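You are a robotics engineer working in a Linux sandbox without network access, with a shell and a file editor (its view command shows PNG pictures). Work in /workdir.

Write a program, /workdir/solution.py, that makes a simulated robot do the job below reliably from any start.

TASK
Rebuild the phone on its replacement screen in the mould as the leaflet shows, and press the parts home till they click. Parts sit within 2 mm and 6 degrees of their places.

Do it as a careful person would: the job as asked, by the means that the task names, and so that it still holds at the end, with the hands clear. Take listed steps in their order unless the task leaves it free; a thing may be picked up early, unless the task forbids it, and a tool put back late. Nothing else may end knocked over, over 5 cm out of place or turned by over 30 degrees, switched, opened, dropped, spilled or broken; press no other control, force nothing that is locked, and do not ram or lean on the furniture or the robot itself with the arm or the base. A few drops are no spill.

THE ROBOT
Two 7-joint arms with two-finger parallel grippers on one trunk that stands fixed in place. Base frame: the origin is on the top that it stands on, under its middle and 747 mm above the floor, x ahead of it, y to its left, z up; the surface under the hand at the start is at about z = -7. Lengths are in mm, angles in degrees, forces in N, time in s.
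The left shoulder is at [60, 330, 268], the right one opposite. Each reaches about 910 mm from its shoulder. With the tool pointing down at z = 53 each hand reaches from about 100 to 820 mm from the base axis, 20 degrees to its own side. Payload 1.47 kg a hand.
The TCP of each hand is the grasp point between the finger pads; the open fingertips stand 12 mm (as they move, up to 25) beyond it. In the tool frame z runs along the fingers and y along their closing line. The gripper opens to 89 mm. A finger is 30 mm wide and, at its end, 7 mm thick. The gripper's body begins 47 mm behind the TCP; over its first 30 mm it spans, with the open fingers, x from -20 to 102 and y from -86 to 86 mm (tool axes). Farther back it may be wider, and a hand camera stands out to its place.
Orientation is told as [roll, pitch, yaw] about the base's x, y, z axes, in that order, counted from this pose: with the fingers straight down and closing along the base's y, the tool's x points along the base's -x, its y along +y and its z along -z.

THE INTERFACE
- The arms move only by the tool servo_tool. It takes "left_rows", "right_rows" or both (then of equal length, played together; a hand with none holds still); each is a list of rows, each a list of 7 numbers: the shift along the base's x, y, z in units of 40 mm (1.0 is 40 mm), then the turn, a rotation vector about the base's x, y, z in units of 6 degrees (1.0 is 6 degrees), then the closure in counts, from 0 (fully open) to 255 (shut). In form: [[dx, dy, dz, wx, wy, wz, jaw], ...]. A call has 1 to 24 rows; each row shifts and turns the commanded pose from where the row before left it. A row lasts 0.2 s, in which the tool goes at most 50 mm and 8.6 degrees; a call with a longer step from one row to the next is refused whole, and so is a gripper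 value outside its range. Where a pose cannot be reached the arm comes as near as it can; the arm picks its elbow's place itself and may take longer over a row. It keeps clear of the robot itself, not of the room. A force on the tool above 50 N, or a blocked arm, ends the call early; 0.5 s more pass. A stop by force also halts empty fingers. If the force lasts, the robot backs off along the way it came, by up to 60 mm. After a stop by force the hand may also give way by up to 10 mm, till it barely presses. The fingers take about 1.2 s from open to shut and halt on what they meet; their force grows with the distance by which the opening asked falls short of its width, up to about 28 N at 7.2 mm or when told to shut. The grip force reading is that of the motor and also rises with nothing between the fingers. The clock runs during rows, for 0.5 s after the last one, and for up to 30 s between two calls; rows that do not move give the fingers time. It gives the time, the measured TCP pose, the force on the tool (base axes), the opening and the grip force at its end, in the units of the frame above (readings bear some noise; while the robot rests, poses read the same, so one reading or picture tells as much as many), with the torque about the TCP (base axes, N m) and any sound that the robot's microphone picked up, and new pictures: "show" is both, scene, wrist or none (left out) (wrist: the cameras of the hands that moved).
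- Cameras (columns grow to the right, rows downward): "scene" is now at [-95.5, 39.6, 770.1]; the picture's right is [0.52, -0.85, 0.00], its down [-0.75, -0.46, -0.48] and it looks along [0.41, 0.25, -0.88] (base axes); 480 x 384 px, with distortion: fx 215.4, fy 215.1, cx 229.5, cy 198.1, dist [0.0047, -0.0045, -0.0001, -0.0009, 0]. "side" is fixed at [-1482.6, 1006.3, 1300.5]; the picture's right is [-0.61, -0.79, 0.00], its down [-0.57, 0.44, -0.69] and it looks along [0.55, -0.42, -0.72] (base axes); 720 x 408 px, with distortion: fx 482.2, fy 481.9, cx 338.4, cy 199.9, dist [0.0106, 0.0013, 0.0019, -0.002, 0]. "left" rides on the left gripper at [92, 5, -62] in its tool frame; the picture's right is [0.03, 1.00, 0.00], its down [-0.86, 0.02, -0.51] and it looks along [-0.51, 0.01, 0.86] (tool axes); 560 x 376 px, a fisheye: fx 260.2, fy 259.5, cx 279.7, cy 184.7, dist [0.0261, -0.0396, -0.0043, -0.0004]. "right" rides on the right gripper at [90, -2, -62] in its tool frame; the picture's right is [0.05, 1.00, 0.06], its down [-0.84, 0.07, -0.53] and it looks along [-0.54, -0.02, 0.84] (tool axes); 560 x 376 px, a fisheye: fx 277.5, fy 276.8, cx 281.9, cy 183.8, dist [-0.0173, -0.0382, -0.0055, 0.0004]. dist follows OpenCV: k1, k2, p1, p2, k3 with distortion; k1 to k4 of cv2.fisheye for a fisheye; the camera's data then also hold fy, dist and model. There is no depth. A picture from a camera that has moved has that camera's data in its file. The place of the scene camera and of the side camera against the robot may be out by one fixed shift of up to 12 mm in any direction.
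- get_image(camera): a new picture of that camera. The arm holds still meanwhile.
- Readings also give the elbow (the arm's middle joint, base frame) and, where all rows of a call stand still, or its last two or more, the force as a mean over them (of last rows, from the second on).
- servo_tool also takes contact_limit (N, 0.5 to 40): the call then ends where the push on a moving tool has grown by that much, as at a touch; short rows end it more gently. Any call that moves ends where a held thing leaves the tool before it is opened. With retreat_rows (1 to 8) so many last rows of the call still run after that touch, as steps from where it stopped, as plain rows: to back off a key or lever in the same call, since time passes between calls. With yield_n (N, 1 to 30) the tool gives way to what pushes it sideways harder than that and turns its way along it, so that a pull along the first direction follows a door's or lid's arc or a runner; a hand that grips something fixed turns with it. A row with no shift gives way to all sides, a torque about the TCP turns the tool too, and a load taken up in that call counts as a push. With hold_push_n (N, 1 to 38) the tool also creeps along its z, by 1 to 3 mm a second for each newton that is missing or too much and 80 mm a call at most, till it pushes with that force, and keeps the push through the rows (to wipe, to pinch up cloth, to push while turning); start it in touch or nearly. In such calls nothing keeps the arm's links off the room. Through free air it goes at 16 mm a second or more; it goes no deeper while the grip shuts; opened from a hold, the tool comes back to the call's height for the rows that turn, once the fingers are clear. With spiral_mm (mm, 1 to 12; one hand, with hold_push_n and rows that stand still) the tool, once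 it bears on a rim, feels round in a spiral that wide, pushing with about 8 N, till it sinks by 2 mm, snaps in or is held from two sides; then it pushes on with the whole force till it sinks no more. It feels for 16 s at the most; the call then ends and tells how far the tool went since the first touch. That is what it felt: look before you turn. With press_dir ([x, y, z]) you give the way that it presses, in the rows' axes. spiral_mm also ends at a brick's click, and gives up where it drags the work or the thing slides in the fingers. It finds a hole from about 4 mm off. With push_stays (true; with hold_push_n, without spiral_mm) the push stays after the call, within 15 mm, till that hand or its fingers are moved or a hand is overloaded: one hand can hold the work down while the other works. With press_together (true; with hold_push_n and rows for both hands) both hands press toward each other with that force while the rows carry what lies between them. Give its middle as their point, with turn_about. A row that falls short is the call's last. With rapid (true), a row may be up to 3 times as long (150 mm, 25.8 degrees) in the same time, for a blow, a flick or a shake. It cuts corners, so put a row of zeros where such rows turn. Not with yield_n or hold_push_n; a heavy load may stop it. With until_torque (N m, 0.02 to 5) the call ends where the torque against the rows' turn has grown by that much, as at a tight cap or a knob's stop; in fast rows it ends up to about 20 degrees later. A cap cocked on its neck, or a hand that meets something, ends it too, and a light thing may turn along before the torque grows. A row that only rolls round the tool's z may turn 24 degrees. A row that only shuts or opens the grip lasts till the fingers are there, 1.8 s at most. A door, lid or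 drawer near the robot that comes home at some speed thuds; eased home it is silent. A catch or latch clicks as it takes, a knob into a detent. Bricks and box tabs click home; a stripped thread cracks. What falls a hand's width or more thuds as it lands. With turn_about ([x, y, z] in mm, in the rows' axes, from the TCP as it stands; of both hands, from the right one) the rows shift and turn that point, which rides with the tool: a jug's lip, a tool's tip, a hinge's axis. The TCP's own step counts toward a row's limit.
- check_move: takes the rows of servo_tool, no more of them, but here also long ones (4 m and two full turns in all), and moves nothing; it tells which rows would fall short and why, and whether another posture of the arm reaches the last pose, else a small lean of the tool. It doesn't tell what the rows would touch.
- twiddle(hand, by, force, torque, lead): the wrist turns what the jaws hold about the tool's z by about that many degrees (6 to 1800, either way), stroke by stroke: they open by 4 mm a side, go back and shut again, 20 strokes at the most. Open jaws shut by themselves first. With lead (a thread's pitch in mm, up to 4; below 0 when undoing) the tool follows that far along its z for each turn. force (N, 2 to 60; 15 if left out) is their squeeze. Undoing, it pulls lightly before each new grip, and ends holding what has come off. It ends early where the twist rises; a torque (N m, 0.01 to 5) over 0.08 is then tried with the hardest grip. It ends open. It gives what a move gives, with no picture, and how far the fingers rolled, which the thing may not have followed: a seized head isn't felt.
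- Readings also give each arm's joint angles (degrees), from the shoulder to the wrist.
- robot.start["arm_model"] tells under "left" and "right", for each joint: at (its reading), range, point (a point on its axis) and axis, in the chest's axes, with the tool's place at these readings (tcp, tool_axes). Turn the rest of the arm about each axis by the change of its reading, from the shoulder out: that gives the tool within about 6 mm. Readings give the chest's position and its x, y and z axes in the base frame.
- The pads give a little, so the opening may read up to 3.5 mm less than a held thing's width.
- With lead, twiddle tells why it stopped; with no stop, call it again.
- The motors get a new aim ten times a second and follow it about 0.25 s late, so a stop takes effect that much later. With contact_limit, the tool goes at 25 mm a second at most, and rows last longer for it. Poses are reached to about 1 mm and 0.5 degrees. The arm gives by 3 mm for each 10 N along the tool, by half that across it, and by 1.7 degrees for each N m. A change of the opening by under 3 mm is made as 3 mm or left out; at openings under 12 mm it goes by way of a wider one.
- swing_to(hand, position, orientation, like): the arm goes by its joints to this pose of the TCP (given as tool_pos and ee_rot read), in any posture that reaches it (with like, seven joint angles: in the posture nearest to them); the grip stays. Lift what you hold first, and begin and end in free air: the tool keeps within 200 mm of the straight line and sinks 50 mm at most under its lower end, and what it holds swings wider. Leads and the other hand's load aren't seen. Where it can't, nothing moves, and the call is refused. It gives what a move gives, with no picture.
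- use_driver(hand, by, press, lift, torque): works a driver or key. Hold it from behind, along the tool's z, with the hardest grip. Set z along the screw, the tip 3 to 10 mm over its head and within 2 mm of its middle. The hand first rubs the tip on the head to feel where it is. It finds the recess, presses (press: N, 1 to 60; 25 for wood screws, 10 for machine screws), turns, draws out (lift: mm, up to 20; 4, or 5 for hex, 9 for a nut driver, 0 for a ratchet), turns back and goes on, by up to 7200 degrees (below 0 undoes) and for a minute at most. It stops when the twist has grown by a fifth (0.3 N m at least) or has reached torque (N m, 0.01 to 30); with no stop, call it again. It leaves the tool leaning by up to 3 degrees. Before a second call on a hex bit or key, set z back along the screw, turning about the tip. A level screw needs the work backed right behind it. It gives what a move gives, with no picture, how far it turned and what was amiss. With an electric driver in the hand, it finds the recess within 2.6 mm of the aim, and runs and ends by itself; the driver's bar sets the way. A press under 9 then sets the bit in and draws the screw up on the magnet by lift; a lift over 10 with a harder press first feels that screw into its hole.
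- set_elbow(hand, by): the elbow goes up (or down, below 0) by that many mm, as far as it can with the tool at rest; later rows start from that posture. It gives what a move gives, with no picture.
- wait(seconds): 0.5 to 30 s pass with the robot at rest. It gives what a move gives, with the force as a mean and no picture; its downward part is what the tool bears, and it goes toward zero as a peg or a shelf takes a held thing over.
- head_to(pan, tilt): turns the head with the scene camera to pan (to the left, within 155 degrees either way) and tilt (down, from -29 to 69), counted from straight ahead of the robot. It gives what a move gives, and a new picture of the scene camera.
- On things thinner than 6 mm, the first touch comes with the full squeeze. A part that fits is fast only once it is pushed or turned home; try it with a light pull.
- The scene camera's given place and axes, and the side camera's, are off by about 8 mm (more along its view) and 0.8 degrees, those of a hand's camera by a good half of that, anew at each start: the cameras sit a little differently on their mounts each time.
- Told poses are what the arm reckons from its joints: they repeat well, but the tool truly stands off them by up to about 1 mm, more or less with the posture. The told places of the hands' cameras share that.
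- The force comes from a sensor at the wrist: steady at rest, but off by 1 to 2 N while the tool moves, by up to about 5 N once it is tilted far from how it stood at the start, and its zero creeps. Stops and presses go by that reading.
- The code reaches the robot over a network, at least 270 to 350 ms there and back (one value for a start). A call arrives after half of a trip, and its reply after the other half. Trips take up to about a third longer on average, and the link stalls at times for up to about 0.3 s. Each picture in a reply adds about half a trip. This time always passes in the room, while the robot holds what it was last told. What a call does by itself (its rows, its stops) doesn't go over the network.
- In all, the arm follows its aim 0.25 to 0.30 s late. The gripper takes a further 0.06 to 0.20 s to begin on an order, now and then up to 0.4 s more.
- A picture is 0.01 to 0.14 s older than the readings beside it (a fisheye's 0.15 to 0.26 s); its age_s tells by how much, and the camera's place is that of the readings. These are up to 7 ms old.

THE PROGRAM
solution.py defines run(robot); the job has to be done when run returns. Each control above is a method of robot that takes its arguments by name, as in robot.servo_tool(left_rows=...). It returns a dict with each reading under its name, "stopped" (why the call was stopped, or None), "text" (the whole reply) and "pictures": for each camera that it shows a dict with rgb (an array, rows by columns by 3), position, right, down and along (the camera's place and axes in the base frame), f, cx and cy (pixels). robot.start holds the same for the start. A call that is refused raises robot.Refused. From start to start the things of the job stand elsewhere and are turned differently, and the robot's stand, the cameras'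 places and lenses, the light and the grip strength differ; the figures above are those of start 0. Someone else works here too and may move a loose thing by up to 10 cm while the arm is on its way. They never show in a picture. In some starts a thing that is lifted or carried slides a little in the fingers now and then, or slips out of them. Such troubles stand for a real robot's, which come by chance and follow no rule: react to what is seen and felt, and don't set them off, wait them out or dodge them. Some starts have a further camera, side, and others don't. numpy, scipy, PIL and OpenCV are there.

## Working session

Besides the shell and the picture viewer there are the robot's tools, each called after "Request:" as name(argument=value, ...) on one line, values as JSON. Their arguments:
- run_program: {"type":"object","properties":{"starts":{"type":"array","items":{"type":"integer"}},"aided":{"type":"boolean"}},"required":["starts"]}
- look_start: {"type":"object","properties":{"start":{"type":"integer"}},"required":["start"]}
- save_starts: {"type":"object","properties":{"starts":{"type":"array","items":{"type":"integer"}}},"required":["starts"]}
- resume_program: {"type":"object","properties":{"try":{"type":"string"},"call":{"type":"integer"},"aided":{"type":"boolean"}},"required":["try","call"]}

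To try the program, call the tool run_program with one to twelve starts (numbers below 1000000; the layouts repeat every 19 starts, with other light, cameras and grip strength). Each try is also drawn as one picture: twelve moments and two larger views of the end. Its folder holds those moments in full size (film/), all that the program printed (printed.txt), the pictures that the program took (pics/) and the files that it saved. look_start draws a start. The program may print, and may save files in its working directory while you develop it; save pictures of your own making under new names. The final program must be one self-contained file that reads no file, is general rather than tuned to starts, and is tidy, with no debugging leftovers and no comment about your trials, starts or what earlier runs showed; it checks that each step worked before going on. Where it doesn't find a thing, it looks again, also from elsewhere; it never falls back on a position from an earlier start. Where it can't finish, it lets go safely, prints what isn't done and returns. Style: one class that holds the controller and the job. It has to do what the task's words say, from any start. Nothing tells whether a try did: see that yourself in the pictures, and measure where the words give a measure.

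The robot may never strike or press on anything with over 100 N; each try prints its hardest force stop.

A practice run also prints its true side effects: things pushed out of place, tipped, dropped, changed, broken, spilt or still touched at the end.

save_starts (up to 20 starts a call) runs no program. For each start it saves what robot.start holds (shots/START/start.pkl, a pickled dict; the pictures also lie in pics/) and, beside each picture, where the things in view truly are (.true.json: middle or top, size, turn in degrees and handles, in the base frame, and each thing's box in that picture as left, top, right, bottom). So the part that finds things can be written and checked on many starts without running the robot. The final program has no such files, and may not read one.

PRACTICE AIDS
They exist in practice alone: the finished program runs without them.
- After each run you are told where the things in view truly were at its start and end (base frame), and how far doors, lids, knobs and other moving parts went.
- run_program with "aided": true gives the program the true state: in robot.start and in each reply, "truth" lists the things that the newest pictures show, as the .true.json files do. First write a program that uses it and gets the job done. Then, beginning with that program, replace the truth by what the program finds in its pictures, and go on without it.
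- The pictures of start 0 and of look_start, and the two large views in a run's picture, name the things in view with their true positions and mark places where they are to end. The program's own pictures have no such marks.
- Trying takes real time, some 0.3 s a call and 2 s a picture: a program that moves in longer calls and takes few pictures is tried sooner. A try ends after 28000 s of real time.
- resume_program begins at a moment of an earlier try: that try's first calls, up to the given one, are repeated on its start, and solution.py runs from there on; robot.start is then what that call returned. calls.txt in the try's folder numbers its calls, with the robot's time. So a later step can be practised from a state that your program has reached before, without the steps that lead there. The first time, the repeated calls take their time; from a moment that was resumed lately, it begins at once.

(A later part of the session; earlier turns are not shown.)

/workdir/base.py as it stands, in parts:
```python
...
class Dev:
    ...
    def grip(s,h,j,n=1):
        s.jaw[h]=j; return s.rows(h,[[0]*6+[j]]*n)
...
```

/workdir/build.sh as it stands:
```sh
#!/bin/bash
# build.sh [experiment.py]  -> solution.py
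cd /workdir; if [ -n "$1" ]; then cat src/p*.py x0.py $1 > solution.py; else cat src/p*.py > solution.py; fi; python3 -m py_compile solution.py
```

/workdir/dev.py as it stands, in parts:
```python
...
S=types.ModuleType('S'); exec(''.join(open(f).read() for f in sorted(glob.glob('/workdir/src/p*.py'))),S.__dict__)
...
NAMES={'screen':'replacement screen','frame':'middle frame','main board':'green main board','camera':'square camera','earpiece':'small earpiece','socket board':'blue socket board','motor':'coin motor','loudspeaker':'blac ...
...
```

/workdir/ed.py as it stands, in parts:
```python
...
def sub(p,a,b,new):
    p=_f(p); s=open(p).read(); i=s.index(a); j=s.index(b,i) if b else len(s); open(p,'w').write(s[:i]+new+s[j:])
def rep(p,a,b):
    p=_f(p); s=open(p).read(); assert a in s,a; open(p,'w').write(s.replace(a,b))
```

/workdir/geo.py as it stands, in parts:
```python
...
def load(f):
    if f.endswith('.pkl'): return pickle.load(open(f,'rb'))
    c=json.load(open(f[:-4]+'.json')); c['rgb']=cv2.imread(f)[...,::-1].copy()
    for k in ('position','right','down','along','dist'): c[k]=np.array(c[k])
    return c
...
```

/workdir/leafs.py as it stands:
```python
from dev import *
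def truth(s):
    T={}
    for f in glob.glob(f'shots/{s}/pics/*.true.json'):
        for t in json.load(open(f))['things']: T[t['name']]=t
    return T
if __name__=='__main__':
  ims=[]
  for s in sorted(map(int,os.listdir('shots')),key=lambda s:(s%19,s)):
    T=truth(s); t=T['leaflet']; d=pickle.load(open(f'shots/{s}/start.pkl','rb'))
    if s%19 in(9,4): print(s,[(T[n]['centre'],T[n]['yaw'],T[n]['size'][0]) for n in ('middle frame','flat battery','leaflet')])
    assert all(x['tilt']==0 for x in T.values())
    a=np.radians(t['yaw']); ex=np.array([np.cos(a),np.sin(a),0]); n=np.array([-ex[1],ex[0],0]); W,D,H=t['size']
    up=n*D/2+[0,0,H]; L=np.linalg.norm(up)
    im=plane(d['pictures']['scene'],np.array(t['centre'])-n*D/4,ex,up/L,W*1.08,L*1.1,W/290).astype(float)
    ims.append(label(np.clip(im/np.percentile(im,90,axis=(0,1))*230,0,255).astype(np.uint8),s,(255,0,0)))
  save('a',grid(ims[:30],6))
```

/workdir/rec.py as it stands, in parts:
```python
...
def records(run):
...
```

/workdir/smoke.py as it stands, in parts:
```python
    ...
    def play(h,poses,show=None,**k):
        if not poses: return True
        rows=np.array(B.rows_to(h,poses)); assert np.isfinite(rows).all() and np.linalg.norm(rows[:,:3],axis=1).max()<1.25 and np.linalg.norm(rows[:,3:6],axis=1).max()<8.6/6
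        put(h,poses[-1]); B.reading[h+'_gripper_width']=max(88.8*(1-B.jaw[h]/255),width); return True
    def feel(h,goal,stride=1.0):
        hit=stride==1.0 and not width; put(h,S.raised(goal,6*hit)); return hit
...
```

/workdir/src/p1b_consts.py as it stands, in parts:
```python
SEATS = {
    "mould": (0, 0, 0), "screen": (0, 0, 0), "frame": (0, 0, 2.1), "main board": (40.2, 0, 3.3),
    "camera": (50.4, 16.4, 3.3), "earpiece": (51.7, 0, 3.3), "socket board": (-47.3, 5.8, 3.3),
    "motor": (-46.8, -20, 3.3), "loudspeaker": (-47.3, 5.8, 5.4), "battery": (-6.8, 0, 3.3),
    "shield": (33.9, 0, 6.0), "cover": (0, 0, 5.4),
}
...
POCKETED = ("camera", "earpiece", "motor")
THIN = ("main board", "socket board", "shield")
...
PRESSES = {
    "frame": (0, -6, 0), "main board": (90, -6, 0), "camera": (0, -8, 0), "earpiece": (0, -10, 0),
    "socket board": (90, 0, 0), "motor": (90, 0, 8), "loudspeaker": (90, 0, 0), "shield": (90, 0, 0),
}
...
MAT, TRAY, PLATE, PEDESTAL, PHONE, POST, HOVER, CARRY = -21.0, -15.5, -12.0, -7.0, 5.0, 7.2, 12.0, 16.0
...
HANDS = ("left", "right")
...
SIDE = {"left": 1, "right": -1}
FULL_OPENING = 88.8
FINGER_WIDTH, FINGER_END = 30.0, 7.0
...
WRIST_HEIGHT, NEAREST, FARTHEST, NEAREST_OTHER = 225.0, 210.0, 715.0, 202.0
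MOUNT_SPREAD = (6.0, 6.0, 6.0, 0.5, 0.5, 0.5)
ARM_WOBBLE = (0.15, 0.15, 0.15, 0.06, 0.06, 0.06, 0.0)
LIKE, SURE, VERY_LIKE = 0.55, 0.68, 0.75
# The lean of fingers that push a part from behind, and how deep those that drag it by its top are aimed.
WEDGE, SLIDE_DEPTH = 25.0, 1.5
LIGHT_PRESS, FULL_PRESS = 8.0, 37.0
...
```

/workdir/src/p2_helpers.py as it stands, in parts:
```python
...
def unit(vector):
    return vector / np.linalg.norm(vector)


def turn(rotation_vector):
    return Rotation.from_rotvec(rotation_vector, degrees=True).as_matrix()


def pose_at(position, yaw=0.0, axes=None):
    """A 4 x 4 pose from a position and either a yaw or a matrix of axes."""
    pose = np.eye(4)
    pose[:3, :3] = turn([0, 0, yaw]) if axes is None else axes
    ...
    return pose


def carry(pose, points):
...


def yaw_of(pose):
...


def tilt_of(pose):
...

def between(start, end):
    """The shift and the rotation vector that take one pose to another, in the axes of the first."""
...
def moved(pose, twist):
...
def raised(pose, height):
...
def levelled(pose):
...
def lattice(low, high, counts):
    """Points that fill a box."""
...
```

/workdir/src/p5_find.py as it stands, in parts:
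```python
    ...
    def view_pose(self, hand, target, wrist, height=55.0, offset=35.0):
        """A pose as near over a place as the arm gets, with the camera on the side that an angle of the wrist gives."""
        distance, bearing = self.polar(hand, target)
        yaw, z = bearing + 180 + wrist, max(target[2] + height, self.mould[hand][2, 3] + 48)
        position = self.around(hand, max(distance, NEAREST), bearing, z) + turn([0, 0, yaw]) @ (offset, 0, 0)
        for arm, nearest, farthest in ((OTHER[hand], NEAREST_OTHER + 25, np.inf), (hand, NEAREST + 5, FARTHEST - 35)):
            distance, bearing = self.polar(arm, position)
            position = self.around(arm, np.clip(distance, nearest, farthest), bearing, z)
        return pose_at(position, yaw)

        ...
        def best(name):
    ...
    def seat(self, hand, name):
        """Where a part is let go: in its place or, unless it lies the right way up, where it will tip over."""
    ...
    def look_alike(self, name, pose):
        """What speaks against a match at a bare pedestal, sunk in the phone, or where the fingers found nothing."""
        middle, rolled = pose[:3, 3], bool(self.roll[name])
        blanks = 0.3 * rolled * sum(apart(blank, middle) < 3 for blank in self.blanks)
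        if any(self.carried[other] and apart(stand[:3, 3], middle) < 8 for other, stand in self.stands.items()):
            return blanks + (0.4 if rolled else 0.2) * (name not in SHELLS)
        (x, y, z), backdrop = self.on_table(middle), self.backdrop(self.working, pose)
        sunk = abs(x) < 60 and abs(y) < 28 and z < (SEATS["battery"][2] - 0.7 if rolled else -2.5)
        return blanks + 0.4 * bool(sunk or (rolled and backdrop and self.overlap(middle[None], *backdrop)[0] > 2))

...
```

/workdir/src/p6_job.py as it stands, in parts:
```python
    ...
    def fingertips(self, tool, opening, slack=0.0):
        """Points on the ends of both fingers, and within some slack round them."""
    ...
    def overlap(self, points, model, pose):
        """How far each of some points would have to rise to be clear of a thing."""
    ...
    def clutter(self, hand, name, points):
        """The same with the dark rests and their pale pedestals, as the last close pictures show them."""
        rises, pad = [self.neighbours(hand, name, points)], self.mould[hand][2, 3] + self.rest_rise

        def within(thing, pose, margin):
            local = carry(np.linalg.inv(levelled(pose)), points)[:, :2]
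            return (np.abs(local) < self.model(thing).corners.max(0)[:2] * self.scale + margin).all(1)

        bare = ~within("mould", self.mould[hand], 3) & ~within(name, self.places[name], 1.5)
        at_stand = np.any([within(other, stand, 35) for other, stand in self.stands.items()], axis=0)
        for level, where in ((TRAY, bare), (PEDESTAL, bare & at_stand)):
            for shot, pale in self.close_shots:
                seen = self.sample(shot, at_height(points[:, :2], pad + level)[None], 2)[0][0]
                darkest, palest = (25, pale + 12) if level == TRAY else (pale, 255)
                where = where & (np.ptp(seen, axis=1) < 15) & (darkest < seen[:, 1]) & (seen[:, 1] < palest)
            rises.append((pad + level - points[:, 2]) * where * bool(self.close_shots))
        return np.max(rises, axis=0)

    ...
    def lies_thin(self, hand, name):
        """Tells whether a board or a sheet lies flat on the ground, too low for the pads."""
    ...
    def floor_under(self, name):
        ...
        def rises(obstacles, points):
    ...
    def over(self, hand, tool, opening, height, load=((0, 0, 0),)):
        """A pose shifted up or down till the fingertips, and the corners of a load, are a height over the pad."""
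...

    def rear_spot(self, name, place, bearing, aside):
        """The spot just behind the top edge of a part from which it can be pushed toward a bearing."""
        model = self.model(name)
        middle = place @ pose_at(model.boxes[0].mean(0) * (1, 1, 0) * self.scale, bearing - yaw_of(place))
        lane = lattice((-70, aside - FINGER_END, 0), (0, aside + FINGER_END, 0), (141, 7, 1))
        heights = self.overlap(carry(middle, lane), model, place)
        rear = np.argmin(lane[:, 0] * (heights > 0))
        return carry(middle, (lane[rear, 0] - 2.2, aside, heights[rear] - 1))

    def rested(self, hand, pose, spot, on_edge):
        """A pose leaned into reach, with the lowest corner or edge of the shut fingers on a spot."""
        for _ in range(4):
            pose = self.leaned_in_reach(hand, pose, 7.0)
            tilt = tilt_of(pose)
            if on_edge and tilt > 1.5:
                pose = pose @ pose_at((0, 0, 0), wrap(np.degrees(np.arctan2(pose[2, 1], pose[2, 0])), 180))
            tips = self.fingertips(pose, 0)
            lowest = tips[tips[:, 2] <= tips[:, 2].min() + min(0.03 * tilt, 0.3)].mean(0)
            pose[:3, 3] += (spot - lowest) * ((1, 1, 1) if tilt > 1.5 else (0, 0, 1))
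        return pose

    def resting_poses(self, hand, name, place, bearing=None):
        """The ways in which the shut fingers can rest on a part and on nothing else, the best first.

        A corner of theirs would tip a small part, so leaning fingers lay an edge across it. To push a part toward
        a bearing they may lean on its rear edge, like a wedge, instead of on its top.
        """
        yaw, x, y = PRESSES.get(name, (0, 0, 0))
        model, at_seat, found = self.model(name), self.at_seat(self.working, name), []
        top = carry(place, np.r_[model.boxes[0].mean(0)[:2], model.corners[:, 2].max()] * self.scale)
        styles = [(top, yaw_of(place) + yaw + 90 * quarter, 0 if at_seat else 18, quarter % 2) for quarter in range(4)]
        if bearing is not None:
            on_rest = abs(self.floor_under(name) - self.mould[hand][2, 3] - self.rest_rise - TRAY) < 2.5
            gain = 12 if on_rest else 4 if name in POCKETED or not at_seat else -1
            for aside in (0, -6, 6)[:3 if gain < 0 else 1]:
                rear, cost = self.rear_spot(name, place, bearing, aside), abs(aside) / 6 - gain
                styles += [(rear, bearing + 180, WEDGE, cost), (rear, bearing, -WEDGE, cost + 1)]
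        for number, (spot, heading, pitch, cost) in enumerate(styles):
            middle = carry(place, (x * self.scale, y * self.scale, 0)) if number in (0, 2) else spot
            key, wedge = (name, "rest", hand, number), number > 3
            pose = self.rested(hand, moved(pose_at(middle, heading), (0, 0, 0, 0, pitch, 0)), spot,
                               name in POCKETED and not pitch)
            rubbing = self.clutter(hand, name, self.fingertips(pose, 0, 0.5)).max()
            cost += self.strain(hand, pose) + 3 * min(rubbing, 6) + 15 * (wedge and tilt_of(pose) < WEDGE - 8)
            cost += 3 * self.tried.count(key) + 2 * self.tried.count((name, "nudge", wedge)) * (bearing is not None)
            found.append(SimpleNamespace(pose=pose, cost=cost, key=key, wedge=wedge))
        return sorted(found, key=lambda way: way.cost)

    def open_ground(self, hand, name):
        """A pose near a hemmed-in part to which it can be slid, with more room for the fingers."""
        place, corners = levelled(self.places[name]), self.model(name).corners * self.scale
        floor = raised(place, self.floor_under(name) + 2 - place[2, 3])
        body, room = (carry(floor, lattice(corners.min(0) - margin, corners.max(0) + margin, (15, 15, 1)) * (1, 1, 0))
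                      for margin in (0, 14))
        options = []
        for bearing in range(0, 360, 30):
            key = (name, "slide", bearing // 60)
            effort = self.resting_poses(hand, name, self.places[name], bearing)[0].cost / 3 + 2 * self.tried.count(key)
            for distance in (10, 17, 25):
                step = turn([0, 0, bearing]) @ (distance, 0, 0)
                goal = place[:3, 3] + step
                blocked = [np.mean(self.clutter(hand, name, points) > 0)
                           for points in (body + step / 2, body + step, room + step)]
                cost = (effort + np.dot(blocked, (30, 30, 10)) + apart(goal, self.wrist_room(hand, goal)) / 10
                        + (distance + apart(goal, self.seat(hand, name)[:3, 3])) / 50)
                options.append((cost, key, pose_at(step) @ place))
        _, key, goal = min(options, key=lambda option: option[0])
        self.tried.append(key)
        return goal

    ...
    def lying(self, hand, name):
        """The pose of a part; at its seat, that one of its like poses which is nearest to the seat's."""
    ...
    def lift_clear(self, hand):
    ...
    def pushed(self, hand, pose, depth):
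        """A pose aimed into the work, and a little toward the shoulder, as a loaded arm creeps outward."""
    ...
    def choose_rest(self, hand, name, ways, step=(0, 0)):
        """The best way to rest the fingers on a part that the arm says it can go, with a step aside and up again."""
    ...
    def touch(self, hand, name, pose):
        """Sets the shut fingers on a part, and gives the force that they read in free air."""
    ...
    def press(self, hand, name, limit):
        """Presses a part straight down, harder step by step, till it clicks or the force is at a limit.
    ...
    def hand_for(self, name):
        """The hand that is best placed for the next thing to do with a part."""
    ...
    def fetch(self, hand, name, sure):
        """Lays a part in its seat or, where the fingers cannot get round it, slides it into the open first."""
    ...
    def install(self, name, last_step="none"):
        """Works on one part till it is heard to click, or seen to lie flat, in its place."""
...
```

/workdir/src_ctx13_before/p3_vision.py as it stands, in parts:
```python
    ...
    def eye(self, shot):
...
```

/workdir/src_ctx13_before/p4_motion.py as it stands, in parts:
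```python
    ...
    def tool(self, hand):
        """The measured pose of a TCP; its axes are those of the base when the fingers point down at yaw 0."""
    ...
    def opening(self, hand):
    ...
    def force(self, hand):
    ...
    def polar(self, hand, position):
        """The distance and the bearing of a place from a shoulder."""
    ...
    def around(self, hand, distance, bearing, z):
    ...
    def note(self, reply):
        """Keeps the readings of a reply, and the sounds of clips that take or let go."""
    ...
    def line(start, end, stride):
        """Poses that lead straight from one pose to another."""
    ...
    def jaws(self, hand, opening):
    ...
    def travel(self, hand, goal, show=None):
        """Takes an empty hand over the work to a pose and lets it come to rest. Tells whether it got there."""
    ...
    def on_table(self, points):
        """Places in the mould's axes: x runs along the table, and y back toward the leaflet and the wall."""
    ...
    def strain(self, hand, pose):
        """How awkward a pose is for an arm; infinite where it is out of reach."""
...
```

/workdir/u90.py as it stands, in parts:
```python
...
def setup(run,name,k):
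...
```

```bash
cd /workdir && cat > u95.py <<'E'
from rec import *
out={}
for d in sorted(glob.glob('runs/0[4-7]*')):
    try: R=pickle.load(open(d+'/records.pkl','rb'))
    except Exception: continue
    L=int(d.split('start')[1].split('_')[0])%19; seen=set()
    for r in R:
        if r['tag']=='survey' or r['tag']=='locate' and r['name'] not in seen:
            seen.add(r['name'])
            for s in r['shots']:
                p=s['tool'][:3,3]
                if p[0]<130: out.setdefault(L,set()).add((r['tag'][0],r['hand'][0],int(p[0]//20*20),int(p[1]//20*20)))
for L in sorted(out): print(L,sorted(out[L],key=lambda t:t[2])[:6])
E
python3 u95.py
```

```text
0 [('l', 'l', 120, 80), ('l', 'l', 120, 100)]
1 [('l', 'l', -40, 100), ('s', 'l', -20, 120), ('s', 'l', 0, 120), ('s', 'l', 0, 100), ('l', 'l', 60, 100), ('l', 'l', 100, 100)]
3 [('s', 'r', 20, -40), ('s', 'r', 40, -100), ('l', 'r', 40, -120), ('l', 'r', 100, -140), ('l', 'r', 100, -60), ('s', 'l', 100, 40)]
5 [('l', 'l', 100, -120), ('l', 'r', 120, -40)]
8 [('l', 'r', 100, 0), ('l', 'l', 100, 100), ('l', 'l', 100, -60), ('l', 'l', 100, 40)]
11 [('l', 'l', 80, -40), ('l', 'r', 100, 20), ('l', 'l', 120, 80)]
13 [('l', 'l', -60, 500), ('l', 'l', 20, 540), ('s', 'r', 80, -100), ('s', 'l', 100, 0), ('s', 'r', 100, -100)]
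```

```bash
cd /workdir && cp -r src src_ctx14_before && cat ed.py && cat > x1.py <<'E'
from ed import *
rep('p1b','''# The lean of fingers that push a part from behind, and how deep those that drag it by its top are aimed.
WEDGE, SLIDE_DEPTH = 25.0, 1.5''','''# The leans of fingers that push a part from behind, and how deep those that drag it by its top are aimed.
WEDGE, SHOVE, SLIDE_DEPTH = 25.0, 18.0, 1.5''')
rep('p1b','''MOUNT_SPREAD''','''# A hand that swings farther inward than this gets caught behind the head's mast.
MAST_BEARING = 82.0
MOUNT_SPREAD''')
rep('p5','''            position = self.around(arm, np.clip(distance, nearest, farthest), bearing, z)''','''            bearing = SIDE[arm] * max(SIDE[arm] * bearing, -MAST_BEARING if arm == hand else -180)
            position = self.around(arm, np.clip(distance, nearest, farthest), bearing, z)''')
rep('p5','''        sunk = abs(x) < 60 and abs(y) < 28 and z < (SEATS["battery"][2] - 0.7 if rolled else -2.5)''',
'''        floor = min(SEATS[name][2], SEATS["battery"][2])
        sunk = abs(x) < 60 and abs(y) < 28 and z < floor - (0.7 if rolled else 2.3)''')
sub('p6','    def rear_spot(','    def rested(','''    def rear_edge(self, name, place, bearing, aside):
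        """The spot on the top edge of a part that fingers meet as they push it toward a bearing."""
        model = self.model(name)
        middle = place @ pose_at(model.boxes[0].mean(0) * (1, 1, 0) * self.scale, bearing - yaw_of(place))
        lane = lattice((-70, aside - FINGER_END, 0), (0, aside + FINGER_END, 0), (141, 7, 1))
        heights = self.overlap(carry(middle, lane), model, place)
        rear = np.argmin(lane[:, 0] * (heights > 0))
        return carry(middle, (lane[rear, 0], aside, heights[rear]))

    def pushing_styles(self, hand, name, place, step):
        """The ways to move a part from behind: the fingers lean on its rear edge like a wedge, or they shove it."""
        bearing, at_seat = np.degrees(np.arctan2(step[1], step[0])), self.at_seat(self.working, name)
        ahead, floor = turn([0, 0, bearing]), self.floor_under(name)
        on_rest = abs(floor - self.mould[hand][2, 3] - self.rest_rise - TRAY) < 2.5
        gain = 12 if on_rest else 4 if name in POCKETED or not at_seat else -1
        for aside, end in product((0, -6, 6)[:3 if gain < 0 else 1], (1, -1)):
            rear, cost = self.rear_edge(name, place, bearing, aside), abs(aside) / 6 + (end < 0) - gain
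            yield "wedge", rear - ahead @ (2.2, 0, 1), bearing + 90 + 90 * end, end * WEDGE, cost + 6 * on_rest
            if np.linalg.norm(step) > 3.5 and rear[2] > floor + 1.8:
                spot = rear - ahead @ (3, 0, min(rear[2] - floor - 0.7, 2.2))
                yield "shove", spot, bearing + 90 - 90 * end, end * SHOVE, cost - 4

''')
sub('p6','    def resting_poses(','    def open_ground(','''    def resting_poses(self, hand, name, place, step=(0, 0)):
        """The ways to set the shut fingers on a part alone, to press it or move it by a step; the best first.

        A corner of theirs would tip a small part, so leaning fingers lay an edge across it.
        """
        yaw, x, y = PRESSES.get(name, (0, 0, 0))
        model, moving, found = self.model(name), bool(np.linalg.norm(step) > 0.4), []
        top = carry(place, np.r_[model.boxes[0].mean(0)[:2], model.corners[:, 2].max()] * self.scale)
        lean = 0 if self.at_seat(self.working, name) else SHOVE
        styles = [("drag", top, yaw_of(place) + yaw + 90 * quarter, lean, quarter % 2) for quarter in range(4)]
        styles += self.pushing_styles(hand, name, place, step) if moving else []
        for number, (style, spot, heading, pitch, cost) in enumerate(styles):
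            middle = carry(place, (x * self.scale, y * self.scale, 0)) if number in (0, 2) else spot
            key = (name, "rest", hand, number)
            pose = self.rested(hand, moved(pose_at(middle, heading), (0, 0, 0, 0, pitch, 0)), spot,
                               name in POCKETED and not pitch)
            tips = self.fingertips(pose, 0, 0.5)
            if style == "shove":
                front = tips[np.argsort(tips[:, 2])[:36]]
                tips = np.concatenate([tips, *np.linspace(front, front + (*step + 2 * unit(step), 0), 12)])
            rubbing = self.clutter(hand, name, tips).max()
            if style == "shove":
                pose, cost = raised(pose, rubbing + 0.3 * (rubbing > 0)), cost + 30 * (rubbing > 1.3)
            cost += self.strain(hand, pose) + 3 * min(rubbing, 6) + 15 * (style != "drag" and tilt_of(pose) < 17)
            cost += 3 * self.tried.count(key) + 2 * self.tried.count((name, "nudge", style)) * moving
            found.append(SimpleNamespace(pose=pose, cost=cost, key=key, style=style))
        return sorted(found, key=lambda way: way.cost)

''')
E
grep -n "^def unit" -A4 src/p2_helpers.py
```

```text
import glob
def _f(p): return glob.glob(f'/workdir/src/{p}_*.py')[0]
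def sub(p,a,b,new):
    p=_f(p); s=open(p).read(); i=s.index(a); j=s.index(b,i) if b else len(s); open(p,'w').write(s[:i]+new+s[j:])
def rep(p,a,b):
    p=_f(p); s=open(p).read(); assert a in s,a; open(p,'w').write(s.replace(a,b))
7:def unit(vector):
8-    return vector / np.linalg.norm(vector)
9-
10-
11-def turn(rotation_vector):
```

```bash
cd /workdir && python3 - <<'E'
s=open('x1.py').read()
a=s.index("            tips = self.fingertips(pose, 0, 0.5)"); b=s.index("            cost += 3 * self.tried.count(key)")
s=s[:a]+'''            rubbing = self.clutter(hand, name, self.fingertips(pose, 0, 0.5)).max()
            upright = style != "drag" and tilt_of(pose) < abs(pitch) - 8
            cost += self.strain(hand, pose) + 3 * min(rubbing, 6) + 15 * upright
'''+s[b:]
s+='''
rep('p6',"""            key = (name, "slide", bearing // 60)
            effort = self.resting_poses(hand, name, self.places[name], bearing)[0].cost / 3 + 2 * self.tried.count(key)
            for distance in (10, 17, 25):
                step = turn([0, 0, bearing]) @ (distance, 0, 0)
""","""            key, ahead = (name, "slide", bearing // 60), turn([0, 0, bearing])[:, 0]
            effort = self.resting_poses(hand, name, self.places[name], 10 * ahead[:2])[0].cost / 3
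            effort += 2 * self.tried.count(key)
            for distance in (10, 17, 25):
                step = distance * ahead
""")
sub('p6','    def touch(','    def press(',\'\'\'    def touch(self, hand, name, way):
        """Sets the shut fingers on a part or behind it, and gives the force that they read in free air."""
        pose, depth = way.pose, 0 if way.style == "shove" else 6
        self.jaws(hand, 0)
        self.travel(hand, self.over(hand, pose, 0, CARRY + 2))
        rest = self.force(hand)
        if not (self.feel(hand, raised(pose, 6), 3.0) or self.feel(hand, raised(pose, -depth))) and depth:
            raise RuntimeError(f"the fingers do not feel the {name}")
        self.spot = pose  # DEV
        print(" touch", round(tilt_of(pose)), round(self.tool(hand)[2, 3] - pose[2, 3], 2), way.style, end=" ")  # DEV
        if self.tool(hand)[2, 3] - pose[2, 3] > 5 + tilt_of(self.places[name]) / 4:
            raise RuntimeError(f"something is in the way of the {name}")
        self.tried.remove(way.key)
        return rest

    def slide(self, hand, name, goal, beyond=0.0):
        """Slides a part to a pose with the shut fingers, which go on by some way beyond."""
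        place = self.lying(hand, name)
        step = goal[:2, 3] - place[:2, 3]
        way = self.choose_rest(hand, name, self.resting_poses(hand, name, place, step), step)
        self.touch(hand, name, way)
        motion, repeats = pose_at((*step, 0)), self.tried.count((name, "nudge", way.style))
        self.tried.append((name, "nudge", way.style))
        if way.style == "drag":
            motion = levelled(goal) @ np.linalg.inv(levelled(place))
            depth, beyond = SLIDE_DEPTH + min(repeats, 2), beyond * (np.linalg.norm(step) > 0.4)
        elif way.style == "wedge":
            depth, beyond = 0.0, max(beyond, 1.5)
        else:
            depth, beyond = -1.2 * bool(self.reading["stopped"]), 2.3
        start = self.pushed(hand, self.tool(hand), depth)
        end = pose_at((*beyond * unit(step), -motion[2, 3])) @ motion @ start
        self.play(hand, [start] * 2)
        self.play(hand, self.line(start, end, 1.5) + [end] * 2, contact_limit=4.0 if way.style == "shove" else 8.0)
        print("slid", between(start, end).round(1)[[0, 1, 5]], between(start, self.tool(hand)).round(1)[[0, 1, 2, 5]], self.force(hand))  # DEV
        self.lift_clear(hand)
        self.places[name] = goal.copy()

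\'\'\')
rep('p6',"""        rest, touch = self.touch(hand, name, way.pose), self.tool(hand)
        self.tried.remove(way.key)
""","""        rest, touch = self.touch(hand, name, way), self.tool(hand)
""")
# ways
rep('p6',"""        shifts = (0, -9, 9, -13, 13, -17, 17)[:1 if not fallen else 5 if name in POCKETED else 7]
        styles = [(shift, False) for shift in shifts] + [(0, True)] * self.lies_thin(hand, name)
""","""        shifts = (0, -5, 5, -9, 9, -13, 13, -17, 17) if fallen else (0,)
        styles = [(shift, 0) for shift in shifts] + [(0, 12)] * self.lies_thin(hand, name) + [(0, 21)] * fallen
""")
rep('p6',"""            width, least = grip[3] * self.scale, np.inf
            for pitch, roll in leans:
""","""            width, least = grip[3] * self.scale, np.inf
            if abs(shift) > max(13, 10.5 + np.ptp(self.model(name).corners[:, grip[0] // 90]) / 2):
                continue
            for pitch, roll in leans:
""")
rep('p6',"(pinch and (abs(pitch) < 12 or roll))","(pinch and (abs(pitch) < pinch or roll))")
rep('p6',"""                        keys = [(name, rank, (yaw_of(take) + 15) % 180 // 30), (name, rank, hand, flip, shift, spin)]
""","""                        heading, sector = (yaw_of(take) + 15) % 360 // 30, (name, rank, (yaw_of(take) + 15) % 180 // 30)
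                        keys = [sector, (*sector, pinch, shift if heading < 6 else -shift),
                                (name, rank, hand, flip, shift, pinch, spin)]
""")
rep('p6',"+ 1.5 * sum(map(self.tried.count, keys))","+ 1.1 * sum(map(self.tried.count, keys))")
rep('p6',"self.tried.append(way.keys[1])","self.tried += way.keys[-1:] * 2")
rep('p6',"bite += 1.5 * (pinch and bite > 0)","bite += (1.5 if name in THIN else 0.5) * (pinch > 0 and bite > 0)")
rep('p6',"""        blocked = max(rises(self.clutter, tips)[-4], rises(self.neighbours, np.r_[tips, faces])[-1])
""","""        blocked = max(rises(self.clutter, np.r_[tips, faces] if fallen else tips)[-4],
                      rises(self.neighbours, np.r_[tips, faces])[-1])
""")
# doubts
rep('p6',"bool(match.likeness < 0.1)","bool(match.likeness < 0.25)")
rep('p6',"""        if self.attempts % 5 == 0 and (self.roll[name] or not sure):""","""        if self.attempts % self.patience == 0 and (self.roll[name] or not sure):""")
rep('p6',"""        steps, self.clip_sounds, self.tried, self.blanks, self.attempts = [last_step], [], [], [], 0
""","""        steps, self.clip_sounds, self.tried, self.blanks = [last_step], [], [], []
        self.attempts, self.patience = 0, 5
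""")
rep('p6',"""        self.tried, self.attempts, self.misses[name], self.last_seen[name] = [], 0, [], len(self.album)
""","""        self.tried, self.misses[name], self.last_seen[name] = [], [], len(self.album)
        self.attempts, self.patience = 0, 10
""")
rep('p2',"""        self.attempts = 0
""","""        self.attempts = 0
        self.patience = 5
""")
rep('p5',"""        self.places[name], self.roll[name] = best[1:]""","""        self.places[name], self.roll[name] = best[1:]
        self.attempts, self.patience = 0, 10 if best[0] > 0.95 else 5 if best[0] > 0.8 else 3""")
sub('p6','    def hand_for(','    def fetch(',\'\'\'    def hand_for(self, name):
        """The hand that is best placed for the next thing to do with a part."""
        def cost(hand):
            if self.at_seat(self.working, name):
                effort = self.resting_poses(hand, name, self.seat(hand, name))[0].cost
            else:
                ways = self.ways(hand, name)
                effort = ways[0].cost if ways else 100 + self.resting_poses(hand, name, self.places[name])[0].cost
            return effort + 1.5 * (hand != self.working), self.polar(hand, self.places[name][:3, 3])[0]
        return min(HANDS, key=cost)

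\'\'\')
'''
open('x1.py','w').write(s)
E
python3 x1.py && ./build.sh && python3 smoke.py && time python3 t6.py 3
```

```text
053_start1034 main board 0 -> laid in | locate main board left {0: np.float64(0.87)} 2 off guess [ 0.7 -0.3 1.1 -0. 0. 1.6] z -6.36 / way left (0, 180, 0, 0, 0, 0, 13.2, 13) 8.6 risk 0.0 r 339 160
053_start1034 camera 1 -> pressed | locate camera right {0: np.float64(0.87), 90: np.float64(0.06), 180: np.float64(0.23)} 6 off gu / offset [-0.42 0.46 1.99 0. 0. 1.79] phone [-0.01 -0.12 -0.07]
053_start1034 camera 3 -> pressed | locate camera right {0: np.float64(0.86), 90: np.float64(-0.09), 180: np.float64(0.25)} 6 off g / offset [-0.02 -0. 2.32 0. 0. -3.42] phone [ 0.01 -0.18 -0.3 ]
053_start1031 camera 1 -> nudged | locate camera right {0: np.float64(0.88), 90: np.float64(0.06), 180: np.float64(0.32)} 6 off gu / offset [-0.01 2.04 2.03 -0. 0. -0.34] phone [-0.16 0.08 0.09]
053_start1034 camera 8 -> looked | locate camera right {0: np.float64(0.56), 90: np.float64(0.15), 180: np.float64(0.44)} 6 off gu / 
053_start1030 motor 0 -> the fingers missed the motor | locate motor right {0: np.float64(0.93)} 2 off guess [ 1.2 1.2 -0.9 0. -0. -1.2] z -8.17 / way right (0, 180, 0, 0, 0, 0, 4.4, 0) 2.2 risk 0.0 r 301 388
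053_start1030 motor 2 -> laid in | locate motor right 180 {0: np.float64(0.08), 90: np.float64(0.41), 180: np.float64(0.86)} 16 of / way right (0, 180, 9, 150, 0, 0, 0.0, 0) 0.7 risk 0.0 r 318 365
053_start1031 motor 0 -> looked | locate motor left {0: np.float64(0.02)} 4 off guess [ -4.3 -12.1 -10. 0. -0. -0.4] z -16.39 / 
053_start1031 motor 0 -> laid in | locate motor left 180 {0: np.float64(0.02), 90: np.float64(0.65), 180: np.float64(0.92)} 16 off / way left (0, 0, 0, 0, 0, 0, 0.0, 0) 0.7 risk 0.0 r 444 246
3 11s fram l 1: g2 f0 t0
real	0m11.190s
user	0m11.304s
sys	0m0.061s
```

```bash
cd /workdir && for a in "071_start3992 earpiece" "071_start4001 earpiece" "071_start3995 earpiece" "071_start3996 camera"; do echo "== $a"; python3 u89.py $a 7 | cut -c1-170; done; python3 u89.py 071_start4003 "socket board" 4 | cut -c1-170
```

```text
== 071_start3992 earpiece
0 r 0.94 -250 57 -6 0 T(-250,57,-4,0) | (0,180,0,0,0,0,4.5,0) r0.0 ll0.95 dn0.2 w6.9 LET GO S1 1.03  ~
1 r 0.87 -97 30 -22 180 T(-97,30,-20,180) | (0,180,-13,180,0,0,0.1,0) r2.0 ll0.88 dn1.3grip w0.0  
2 r 0.86 -95 33 -22 180 T(-95,33,-20,180) | (1,180,0,0,0,0,0.3,0) r12.6 rest4 t25 1.91 slid 16/17  ~
3 r 0.87 -94 33 -22 180  | (0,180,0,180,0,0,0.1,0) r12.4 rest2 t18 0.03 slid 2/17  ~
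4 r 0.88 -94 32 -22 180 T(-95,32,-20,180) | (0,180,0,180,0,0,0.1,0) r12.4 rest2 50N t18 1.19 50N slid 8/25  ~
5 r 0.88 -98 37 -22 180 T(-98,37,-20,180) | S15 0.68  ~
6 r 0.77 -281 -19 -14 90  | (0,0,13,0,0,0,0.4,35) r12.6 rest4 t18 1.73 slid 25/25  ~
== 071_start4001 earpiece
0 r 0.94 280 -98 -8 0 T(280,-98,-5,0) | (0,0,0,180,3,0,3.6,6) r1.0 ll0.9 dn-0.7 w6.8 LET GO S0 1.14  ~
1 r 0.90 95 -26 -22 180 T(95,-26,-19,180) | (0,180,13,0,0,-3,0.1,3) r12.4 rest4 t21 5.51 !something is in way of  ~
2 r 0.89 95 -26 -22 180  | (0,180,13,0,0,-3,0.1,3) r12.4 rest0 t18 0.74 slid 25/24  ~
3 r 0.90 95 -8 -21 180 T(95,-8,-19,180) | (0,180,0,0,0,0,0.1,0) r12.4 rest0 t18 0.37 slid 10/10  
4 r 0.88 106 -8 -21 180 T(105,-8,-19,180) | (0,180,0,0,0,0,0.1,0) r12.4 rest4 t25 -0.14 slid 10/10  ~
5 r 0.90 106 -17 -22 180 T(106,-17,-19,180) | S2 0.95  
6 r 0.91 106 -17 -22 180  | (0,180,0,0,0,0,0.1,0) r12.4 rest4 t25 -0.42 slid 25/25  ~
== 071_start3995 earpiece
0 r 0.94 318 -145 -8 0 T(318,-145,-5,0) | (0,0,0,0,0,0,4.5,0) r0.0 ll0.9 dn-0.5 snag w6.8 LET GO S0 1.22  ~
1 r 0.94 322 -133 -16 0 T(321,-133,-14,0) | (0,0,0,0,0,0,4.5,0) r0.0 ll0.87 dn2.1 snag snag  
2 r 0.94 322 -133 -16 0 T(322,-133,-14,0) | (0,0,0,180,0,0,4.5,0) r0.0 ll0.78 dn1.9 snag snag  ~
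3 r 0.94 322 -133 -16 0  | (0,180,0,0,0,0,4.5,0) r0.0 ll0.8 dn2.1 snag snag  ~
4 r 0.93 323 -133 -16 0  | (0,180,0,180,0,0,4.5,0) r0.0 rest5 t25 1.1 slid 10/10  
5 r 0.95 325 -134 -16 0 T(324,-135,-14,0) | (0,0,0,0,0,0,4.5,0) r0.0 ll0.89 dn1.7 snag snag  
6 r 0.94 326 -134 -16 0 T(325,-135,-14,0) | (0,0,0,180,0,0,4.5,0) r0.0 ll0.78 dn2.1 snag snag  
== 071_start3996 camera
0 l 0.90 -201 -115 -7 0 T(-201,-114,-4,0) | (0,0,0,90,-3,3,4.5,4) r0.0 ll0.56 dn-0.3 w11.2 LET GO S0 1.02  
1 l 0.89 -123 -149 -22 180 T(-124,-149,-19,180) | (0,180,0,0,-24,0,0.0,24) r12.5 rest2 !fingers do not feel .  
2 l 0.38 -96 -160 -20 180 T(-25,-143,-19,180) |   ~
3 l 0.39 -96 -161 -20 180  | S8 0.83  ~
4 l 0.75 -24 -143 -22 180 T(-25,-144,-19,180) | !left hand cannot reach  ~
5 l 0.72 -24 -143 -21 180  | rest1 !left hand does not get  ~
6 l 0.77 -24 -143 -22 180 T(-24,-143,-19,180) | !left hand cannot reach  
0 r 0.90 162 30 -6 0 T(162,30,-5,0) | (0,0,0,0,0,0,12.9,14) r0.0 ll0.85 dn-0.2 w35.3 put  
1 r 0.83 -44 8 5 0 T(-44,8,6,6) | rest2 t18 -0.49 slid 2/4  ~
2 r 0.83 -44 8 5 0  | rest4 t25 -3.59 slid 3/6  
3 r 0.85 -44 7 5 0 T(-44,6,6,6) | rest2 t18 -0.4 slid 6/5  
```

```bash
cd /workdir && cat > u91.py <<'E'
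from u90 import *
import time
a=sys.argv[1:]
for i in range(0,len(a),3):
    B,shots,r=setup(a[i],a[i+1],int(a[i+2])); h=r['hand']; n=a[i+1]; t=time.time(); W=B.ways(h,n); best={}
    for w in W: best.setdefault(w.keys[1][1:],w)
    print(a[i:i+3],'%.0fs'%(time.time()-t),[(k[0],k[2],k[3],w.note[4:6],round(float(w.cost),1),round(float(w.risk),1)) for k,w in best.items()][:4])
    g=S.raised(B.seat(h,n),1) if B.at_seat(h,n) else B.open_ground(h,n); p=B.lying(h,n); st=(g-p)[:2,3]
    print('    slide',(B.on_table(g[:3,3])-B.on_table(p[:3,3])).round()[:2],[(w.style,w.key[3],round(float(w.cost),1),round(S.tilt_of(w.pose))) for w in B.resting_poses(h,n,p,st)[:4]],'%.0fs'%(time.time()-t))
E
python3 u91.py 071_start3992 earpiece 1 071_start3992 earpiece 2 071_start4001 earpiece 1 071_start4001 earpiece 3 071_start4001 earpiece 4 071_start3995 earpiece 1 071_start3996 camera 1 071_start4003 "socket board" 1; python3 u90.py 071_start3992 earpiece 2 071_start4001 earpiece 1 071_start4001 earpiece 4 071_start3995 earpiece 1 071_start3996 camera 1 071_start4003 "socket board" 1 >/dev/null
```

```text
['071_start3992', 'earpiece', '1'] 2s [(0, 0, 13, (0, 0), 2.9, 2.0), (0, 0, 17, (0, 0), 3.2, 2.0), (0, 0, 0, (0, 0), 12.5, 12.4), (0, 0, -5, (0, 0), 12.8, 12.4)]
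    slide [ 0. 25.] [('shove', 5, -5.5, 18), ('shove', 7, -4.5, 18), ('drag', 2, 2.2, 18), ('wedge', 4, 2.3, 25)] 3s
['071_start3992', 'earpiece', '2'] 2s [(0, 0, 17, (0, 0), 3.2, 2.0), (0, 0, 0, (0, 0), 12.5, 12.4), (0, 0, -5, (0, 0), 12.8, 12.4), (0, 0, 5, (0, 0), 12.8, 12.4)]
    slide [ 0. 25.] [('shove', 5, -5.5, 18), ('shove', 7, -4.4, 18), ('drag', 2, 2.2, 18), ('wedge', 4, 2.4, 25)] 3s
['071_start4001', 'earpiece', '1'] 6s [(0, 0, -13, (0, -3), 15.3, 12.4), (0, 0, 0, (6, 0), 15.6, 12.4), (0, 0, -17, (0, -3), 15.6, 12.4), (0, 0, 5, (6, 0), 15.9, 12.4)]
    slide [ 0. 25.] [('shove', 5, -5.8, 18), ('shove', 7, -4.8, 18), ('drag', 0, 2.4, 18), ('drag', 1, 3.7, 14)] 7s
['071_start4001', 'earpiece', '3'] 4s [(0, 0, 0, (0, 0), 12.8, 12.4), (0, 0, -5, (0, 0), 13.2, 12.4), (0, 0, -9, (0, 0), 13.4, 12.4), (0, 0, -13, (0, 0), 13.7, 12.4)]
    slide [ 0. 10.] [('shove', 5, -5.8, 18), ('shove', 7, -4.8, 18), ('drag', 0, 2.5, 18), ('drag', 1, 3.5, 14)] 5s
['071_start4001', 'earpiece', '4'] 5s [(1, 21, 0, (-21, 0), 8.9, 2.3), (0, 21, 0, (24, 0), 10.4, 2.3), (0, 0, 0, (0, 0), 12.7, 12.4), (0, 0, 5, (0, 0), 13.1, 12.4)]
    slide [ 0. 17.] [('shove', 5, -5.8, 18), ('shove', 7, -4.8, 18), ('wedge', 4, -0.3, 23), ('wedge', 6, 0.7, 23)] 5s
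['071_start3995', 'earpiece', '1'] 1s [(0, 0, -9, (0, 0), 2.9, 0.0), (0, 0, 0, (3, 0), 3.1, 0.2), (0, 0, -13, (0, 0), 3.2, 0.0), (0, 0, -5, (3, 0), 3.4, 0.2)]
    slide [-22.  11.] [('shove', 7, -12.8, 18), ('wedge', 4, 2.7, 22), ('drag', 1, 3.2, 18), ('drag', 2, 6.5, 18)] 2s
['071_start3996', 'camera', '1'] 1s [(0, 0, 0, (-24, 0), 21.2, 12.5), (0, 0, 5, (-24, 0), 21.6, 12.5), (0, 0, -5, (-24, 0), 21.6, 12.5), (1, 0, 0, (-24, 0), 21.7, 12.5)]
    slide [-20. -14.] [('drag', 2, 3.5, 29), ('drag', 1, 7.8, 35), ('drag', 3, 7.8, 34), ('shove', 5, 14.8, 34)] 2s
['071_start4003', 'socket board', '1'] 3s [(1, 0, 0, (-15, 0), 23.6, 12.8), (1, 21, 0, (-21, 0), 23.6, 12.8), (1, 0, -5, (-15, 0), 23.6, 12.8), (1, 0, -9, (-15, 0), 23.9, 12.8)]
    slide [-5. -2.] [('shove', 7, 0.9, 22), ('shove', 5, 1.1, 22), ('shove', 11, 2.0, 22), ('drag', 2, 2.2, 18)] 3s
```

View /workdir/v/a.png

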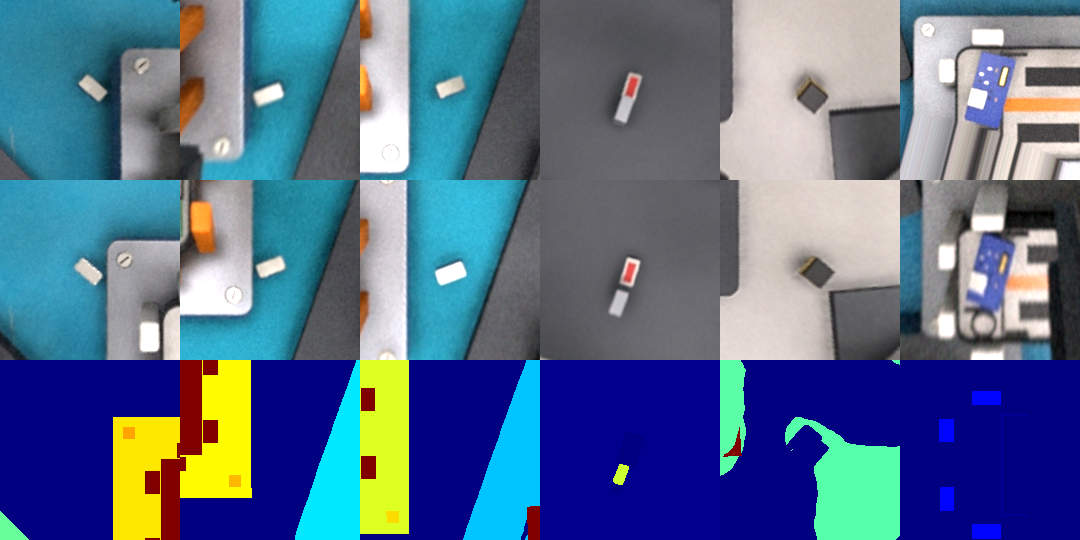

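```bash
cd /workdir && python3 - <<'E'
from ed import *
rep('p6','''        bare = ~within("mould", self.mould[hand], 3) & ~within(name, self.places[name], 1.5)
''','''        bare = ~within("mould", self.mould[hand], 3) & ~within(name, self.places[name], 1.5)
        lit = ~within(name, self.places[name], 4.5)  # The part's own shadow is as dark as a rest.
''')
rep('p6','((TRAY, bare), (PEDESTAL','((TRAY, bare & lit), (PEDESTAL')
E
cat e_step.py; cat e_s.py; cat mk.sh; grep -n "socket board" runs/071_start4003/log.txt | head -4 | cut -c1-150; python3 - <<'E'
import pickle
for run,n in (('4003','socket board'),('3992','earpiece'),('3995','earpiece'),('4001','earpiece')):
    R=pickle.load(open(f'/workdir/runs/071_start{run}/records.pkl','rb')); C=[l.split() for l in open(f'/workdir/runs/071_start{run}/calls.txt')]
    print(run,[(i,r['hand'],r['clock'],[c[0] for c in C if c[1]==str(r['clock'])][:1]) for i,r in enumerate(R) if r['tag']=='locate' and r['name']==n][:4])
E
```

```text
class Lab(PhoneBuilder):
    def setup(self, hand, jaw=None):
        np.set_printoptions(suppress=True, linewidth=200, legacy="1.25")
        self.h, self.known = hand, {}
        self.jaw[hand] = int(round(255 * (1 - self.opening(hand) / FULL_OPENING))) if jaw is None else jaw
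    def tell(self, tag):
        h, news = self.h, []
        for t in self.reading.get("truth") or []:
            v = np.r_[t["centre"], t["yaw"] / 3, t["tilt"] / 2]
            if t["name"] in self.known and np.abs(v - self.known[t["name"]]).max() > 1.1:
                news.append((t["name"][-9:], t["centre"], t["yaw"], t["tilt"])); self.known[t["name"]] = v
            self.known.setdefault(t["name"], v)
        print(tag, self.tool(h)[:3, 3], self.opening(h), self.force(h), *news)
    def go(self, dz=0.0, jaw=None, n=2, tag=None, dxy=(0, 0), show="wrist"):
        h = self.h
        if jaw is not None: self.jaw[h] = int(round(255 * (1 - jaw / FULL_OPENING)))
        self.play(h, [pose_at((*dxy, dz)) @ self.aim[h]] * n, show=show)
        self.tell(tag or f"dz {dz} jaw {jaw}")
def run(robot):
    script(Lab(robot))
    raise SystemExit("experiment")
def script(B):
    B.setup("left", 255)
    fr = lambda: print("      ", [(t["name"][-6:], t["centre"], t["yaw"], t["tilt"]) for t in B.reading.get("truth") or [] if any(k in t["name"] for k in ("camera", "frame"))], B.reading.get("heard"))
    B.tell("start"); fr()
    B.go(jaw=17.8); fr()
    B.go(3.0); fr()
    B.go(10.0); fr()
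#!/bin/bash
cd /workdir; cat src/p*.py > solution.py
for f in "$@"; do python3 -c "
import sys; from dev import NAMES
print(open('$f').read().replace('__NAMES__', repr(NAMES)))" >> solution.py; done
python3 -m py_compile solution.py && echo built
8:survey 95 {'screen': (0.8, 258, 383, -8), 'frame': (0.8, 236, 483, 15), 'main board': (0.85, 298, -16, -83), 'camera': (0.88, 306, -112, 64), 'earpi
112:== socket board 1086.8
113: locate socket board right  {0: 0.9} 2 off guess [ 0.2 -1.3  1.7  0.   0.  -4.5] z -6.03
117: locate socket board right  {0: 0.83, 180: -0.33} 8 off guess [  5.3   1.5   1.    0.9  -6.5 -14.1] z 5.36
4003 [(48, 'right', 1104.4, ['352']), (51, 'right', 1154.0, ['372']), (52, 'right', 1184.4, ['383']), (53, 'right', 1209.8, ['392'])]
3992 [(35, 'right', 822.2, ['276']), (39, 'right', 894.4, ['300']), (41, 'right', 937.8, ['315']), (42, 'right', 981.2, ['329'])]
3995 [(51, 'right', 1135.5, ['320']), (54, 'right', 1196.8, ['346']), (56, 'right', 1237.9, ['364']), (58, 'right', 1279.0, ['383'])]
4001 [(33, 'right', 770.0, ['250']), (36, 'right', 843.7, ['272']), (37, 'right', 891.0, ['284']), (38, 'right', 932.0, ['295'])]
```

```bash
cd /workdir && cat > rs.py <<'E'
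# rs.py STEPS (RUN name k)... : e_r.py that goes on with a part from its k-th locate; prints the calls to resume at
from rec import *
import base64
a=sys.argv[2:]; cases=[]
for run,n,k in zip(a[::3],a[1::3],a[2::3]):
    d=glob.glob(f'runs/{run}*')[0]; R=pickle.load(open(d+'/records.pkl','rb')); i=[i for i,r in enumerate(R) if r['tag']=='locate' and r['name']==n][int(k)]; r=R[i]
    last={q['hand']:q for q in R[:i+1]}; stands={}
    for q in R:
        if q['tag']=='locate' and q['likeness']>.7: stands.setdefault(q['name'],q['pose'])
    for q in R:
        for t in q['truth'] or []:
            for m in S.ORDER:
                if NAMES[m]==t['name']: stands.setdefault(m,S.pose_at([*t['centre'][:2],r['mould'][2,3]-7],t['yaw']))
    st=dict(mount={**{h:q['mount'] for h,q in last.items()},'scene':np.eye(4)},gain={h:q['gain'] for h,q in last.items()},scales={h:q['scale'] for h,q in last.items()},mould={h:q['mould'] for h,q in last.items()},phone=r['phone'],seated=r['seated'],working=r['hand'],stands=stands,
            places={**{m:p for m,p in stands.items() if m not in r['seated']},n:r['pose']},carried={m:m==n or m in r['seated'] for m in S.ORDER},roll={m:r['roll']*(m==n) for m in S.SHAPES},rest_rise=stands[n][2,3]-r['mould'][2,3]-S.PEDESTAL,trails={m:[r['pose'][:3,3]] for m in S.ORDER})
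    cases.append((r['clock'],n,st)); print(os.path.basename(d),[l.split()[0] for l in open(d+'/calls.txt') if l.split()[1]==str(r['clock'])])
open('e_r.py','w').write(f'''

def run(robot):
    import pickle, base64, builtins
    np.set_printoptions(suppress=True, linewidth=200, legacy="1.25")
    log = open("log.txt", "w", buffering=1); globals()["print"] = lambda *a, **k: builtins.print(*a, **k, file=log)
    _, name, state = min(pickle.loads(base64.b64decode({base64.b64encode(pickle.dumps(cases))!r})), key=lambda c: abs(c[0] - robot.start["clock"]))
    class Lab(PhoneBuilder):
        def advance(self, name, steps):
            if len(steps) > {sys.argv[1]}: raise SystemExit("experiment: " + str(steps))
            return super().advance(name, steps)
    B = Lab(robot); vars(B).update(state)
    for h in HANDS: B.jaw[h] = int(round(255 * (1 - min(max(B.opening(h), 0), FULL_OPENING) / FULL_OPENING)))
    B.install(name, "failed")
    raise SystemExit("experiment: home")
''')
E
python3 rs.py 9 071_start4003 "socket board" 1 071_start3992 earpiece 2 071_start3995 earpiece 1 071_start4001 earpiece 1 && ./build.sh && python3 smoke.py | cut -c1-60 && ./mk.sh e_r.py
```

```text
071_start4003 ['372']
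071_start3992 ['315']
071_start3995 ['346']
071_start4001 ['272']
053_start1034 main board 0 -> laid in | locate main board le
053_start1034 camera 1 -> pressed | locate camera right {0: 
053_start1034 camera 3 -> pressed | locate camera right {0: 
053_start1031 camera 1 -> nudged | locate camera right {0: n
053_start1034 camera 8 -> looked | locate camera right {0: n
053_start1030 motor 0 -> the fingers missed the motor | loca
053_start1030 motor 2 -> laid in | locate motor right 180 {0
053_start1031 motor 0 -> looked | locate motor left {0: np.f
053_start1031 motor 0 -> laid in | locate motor left 180 {0:
built
```

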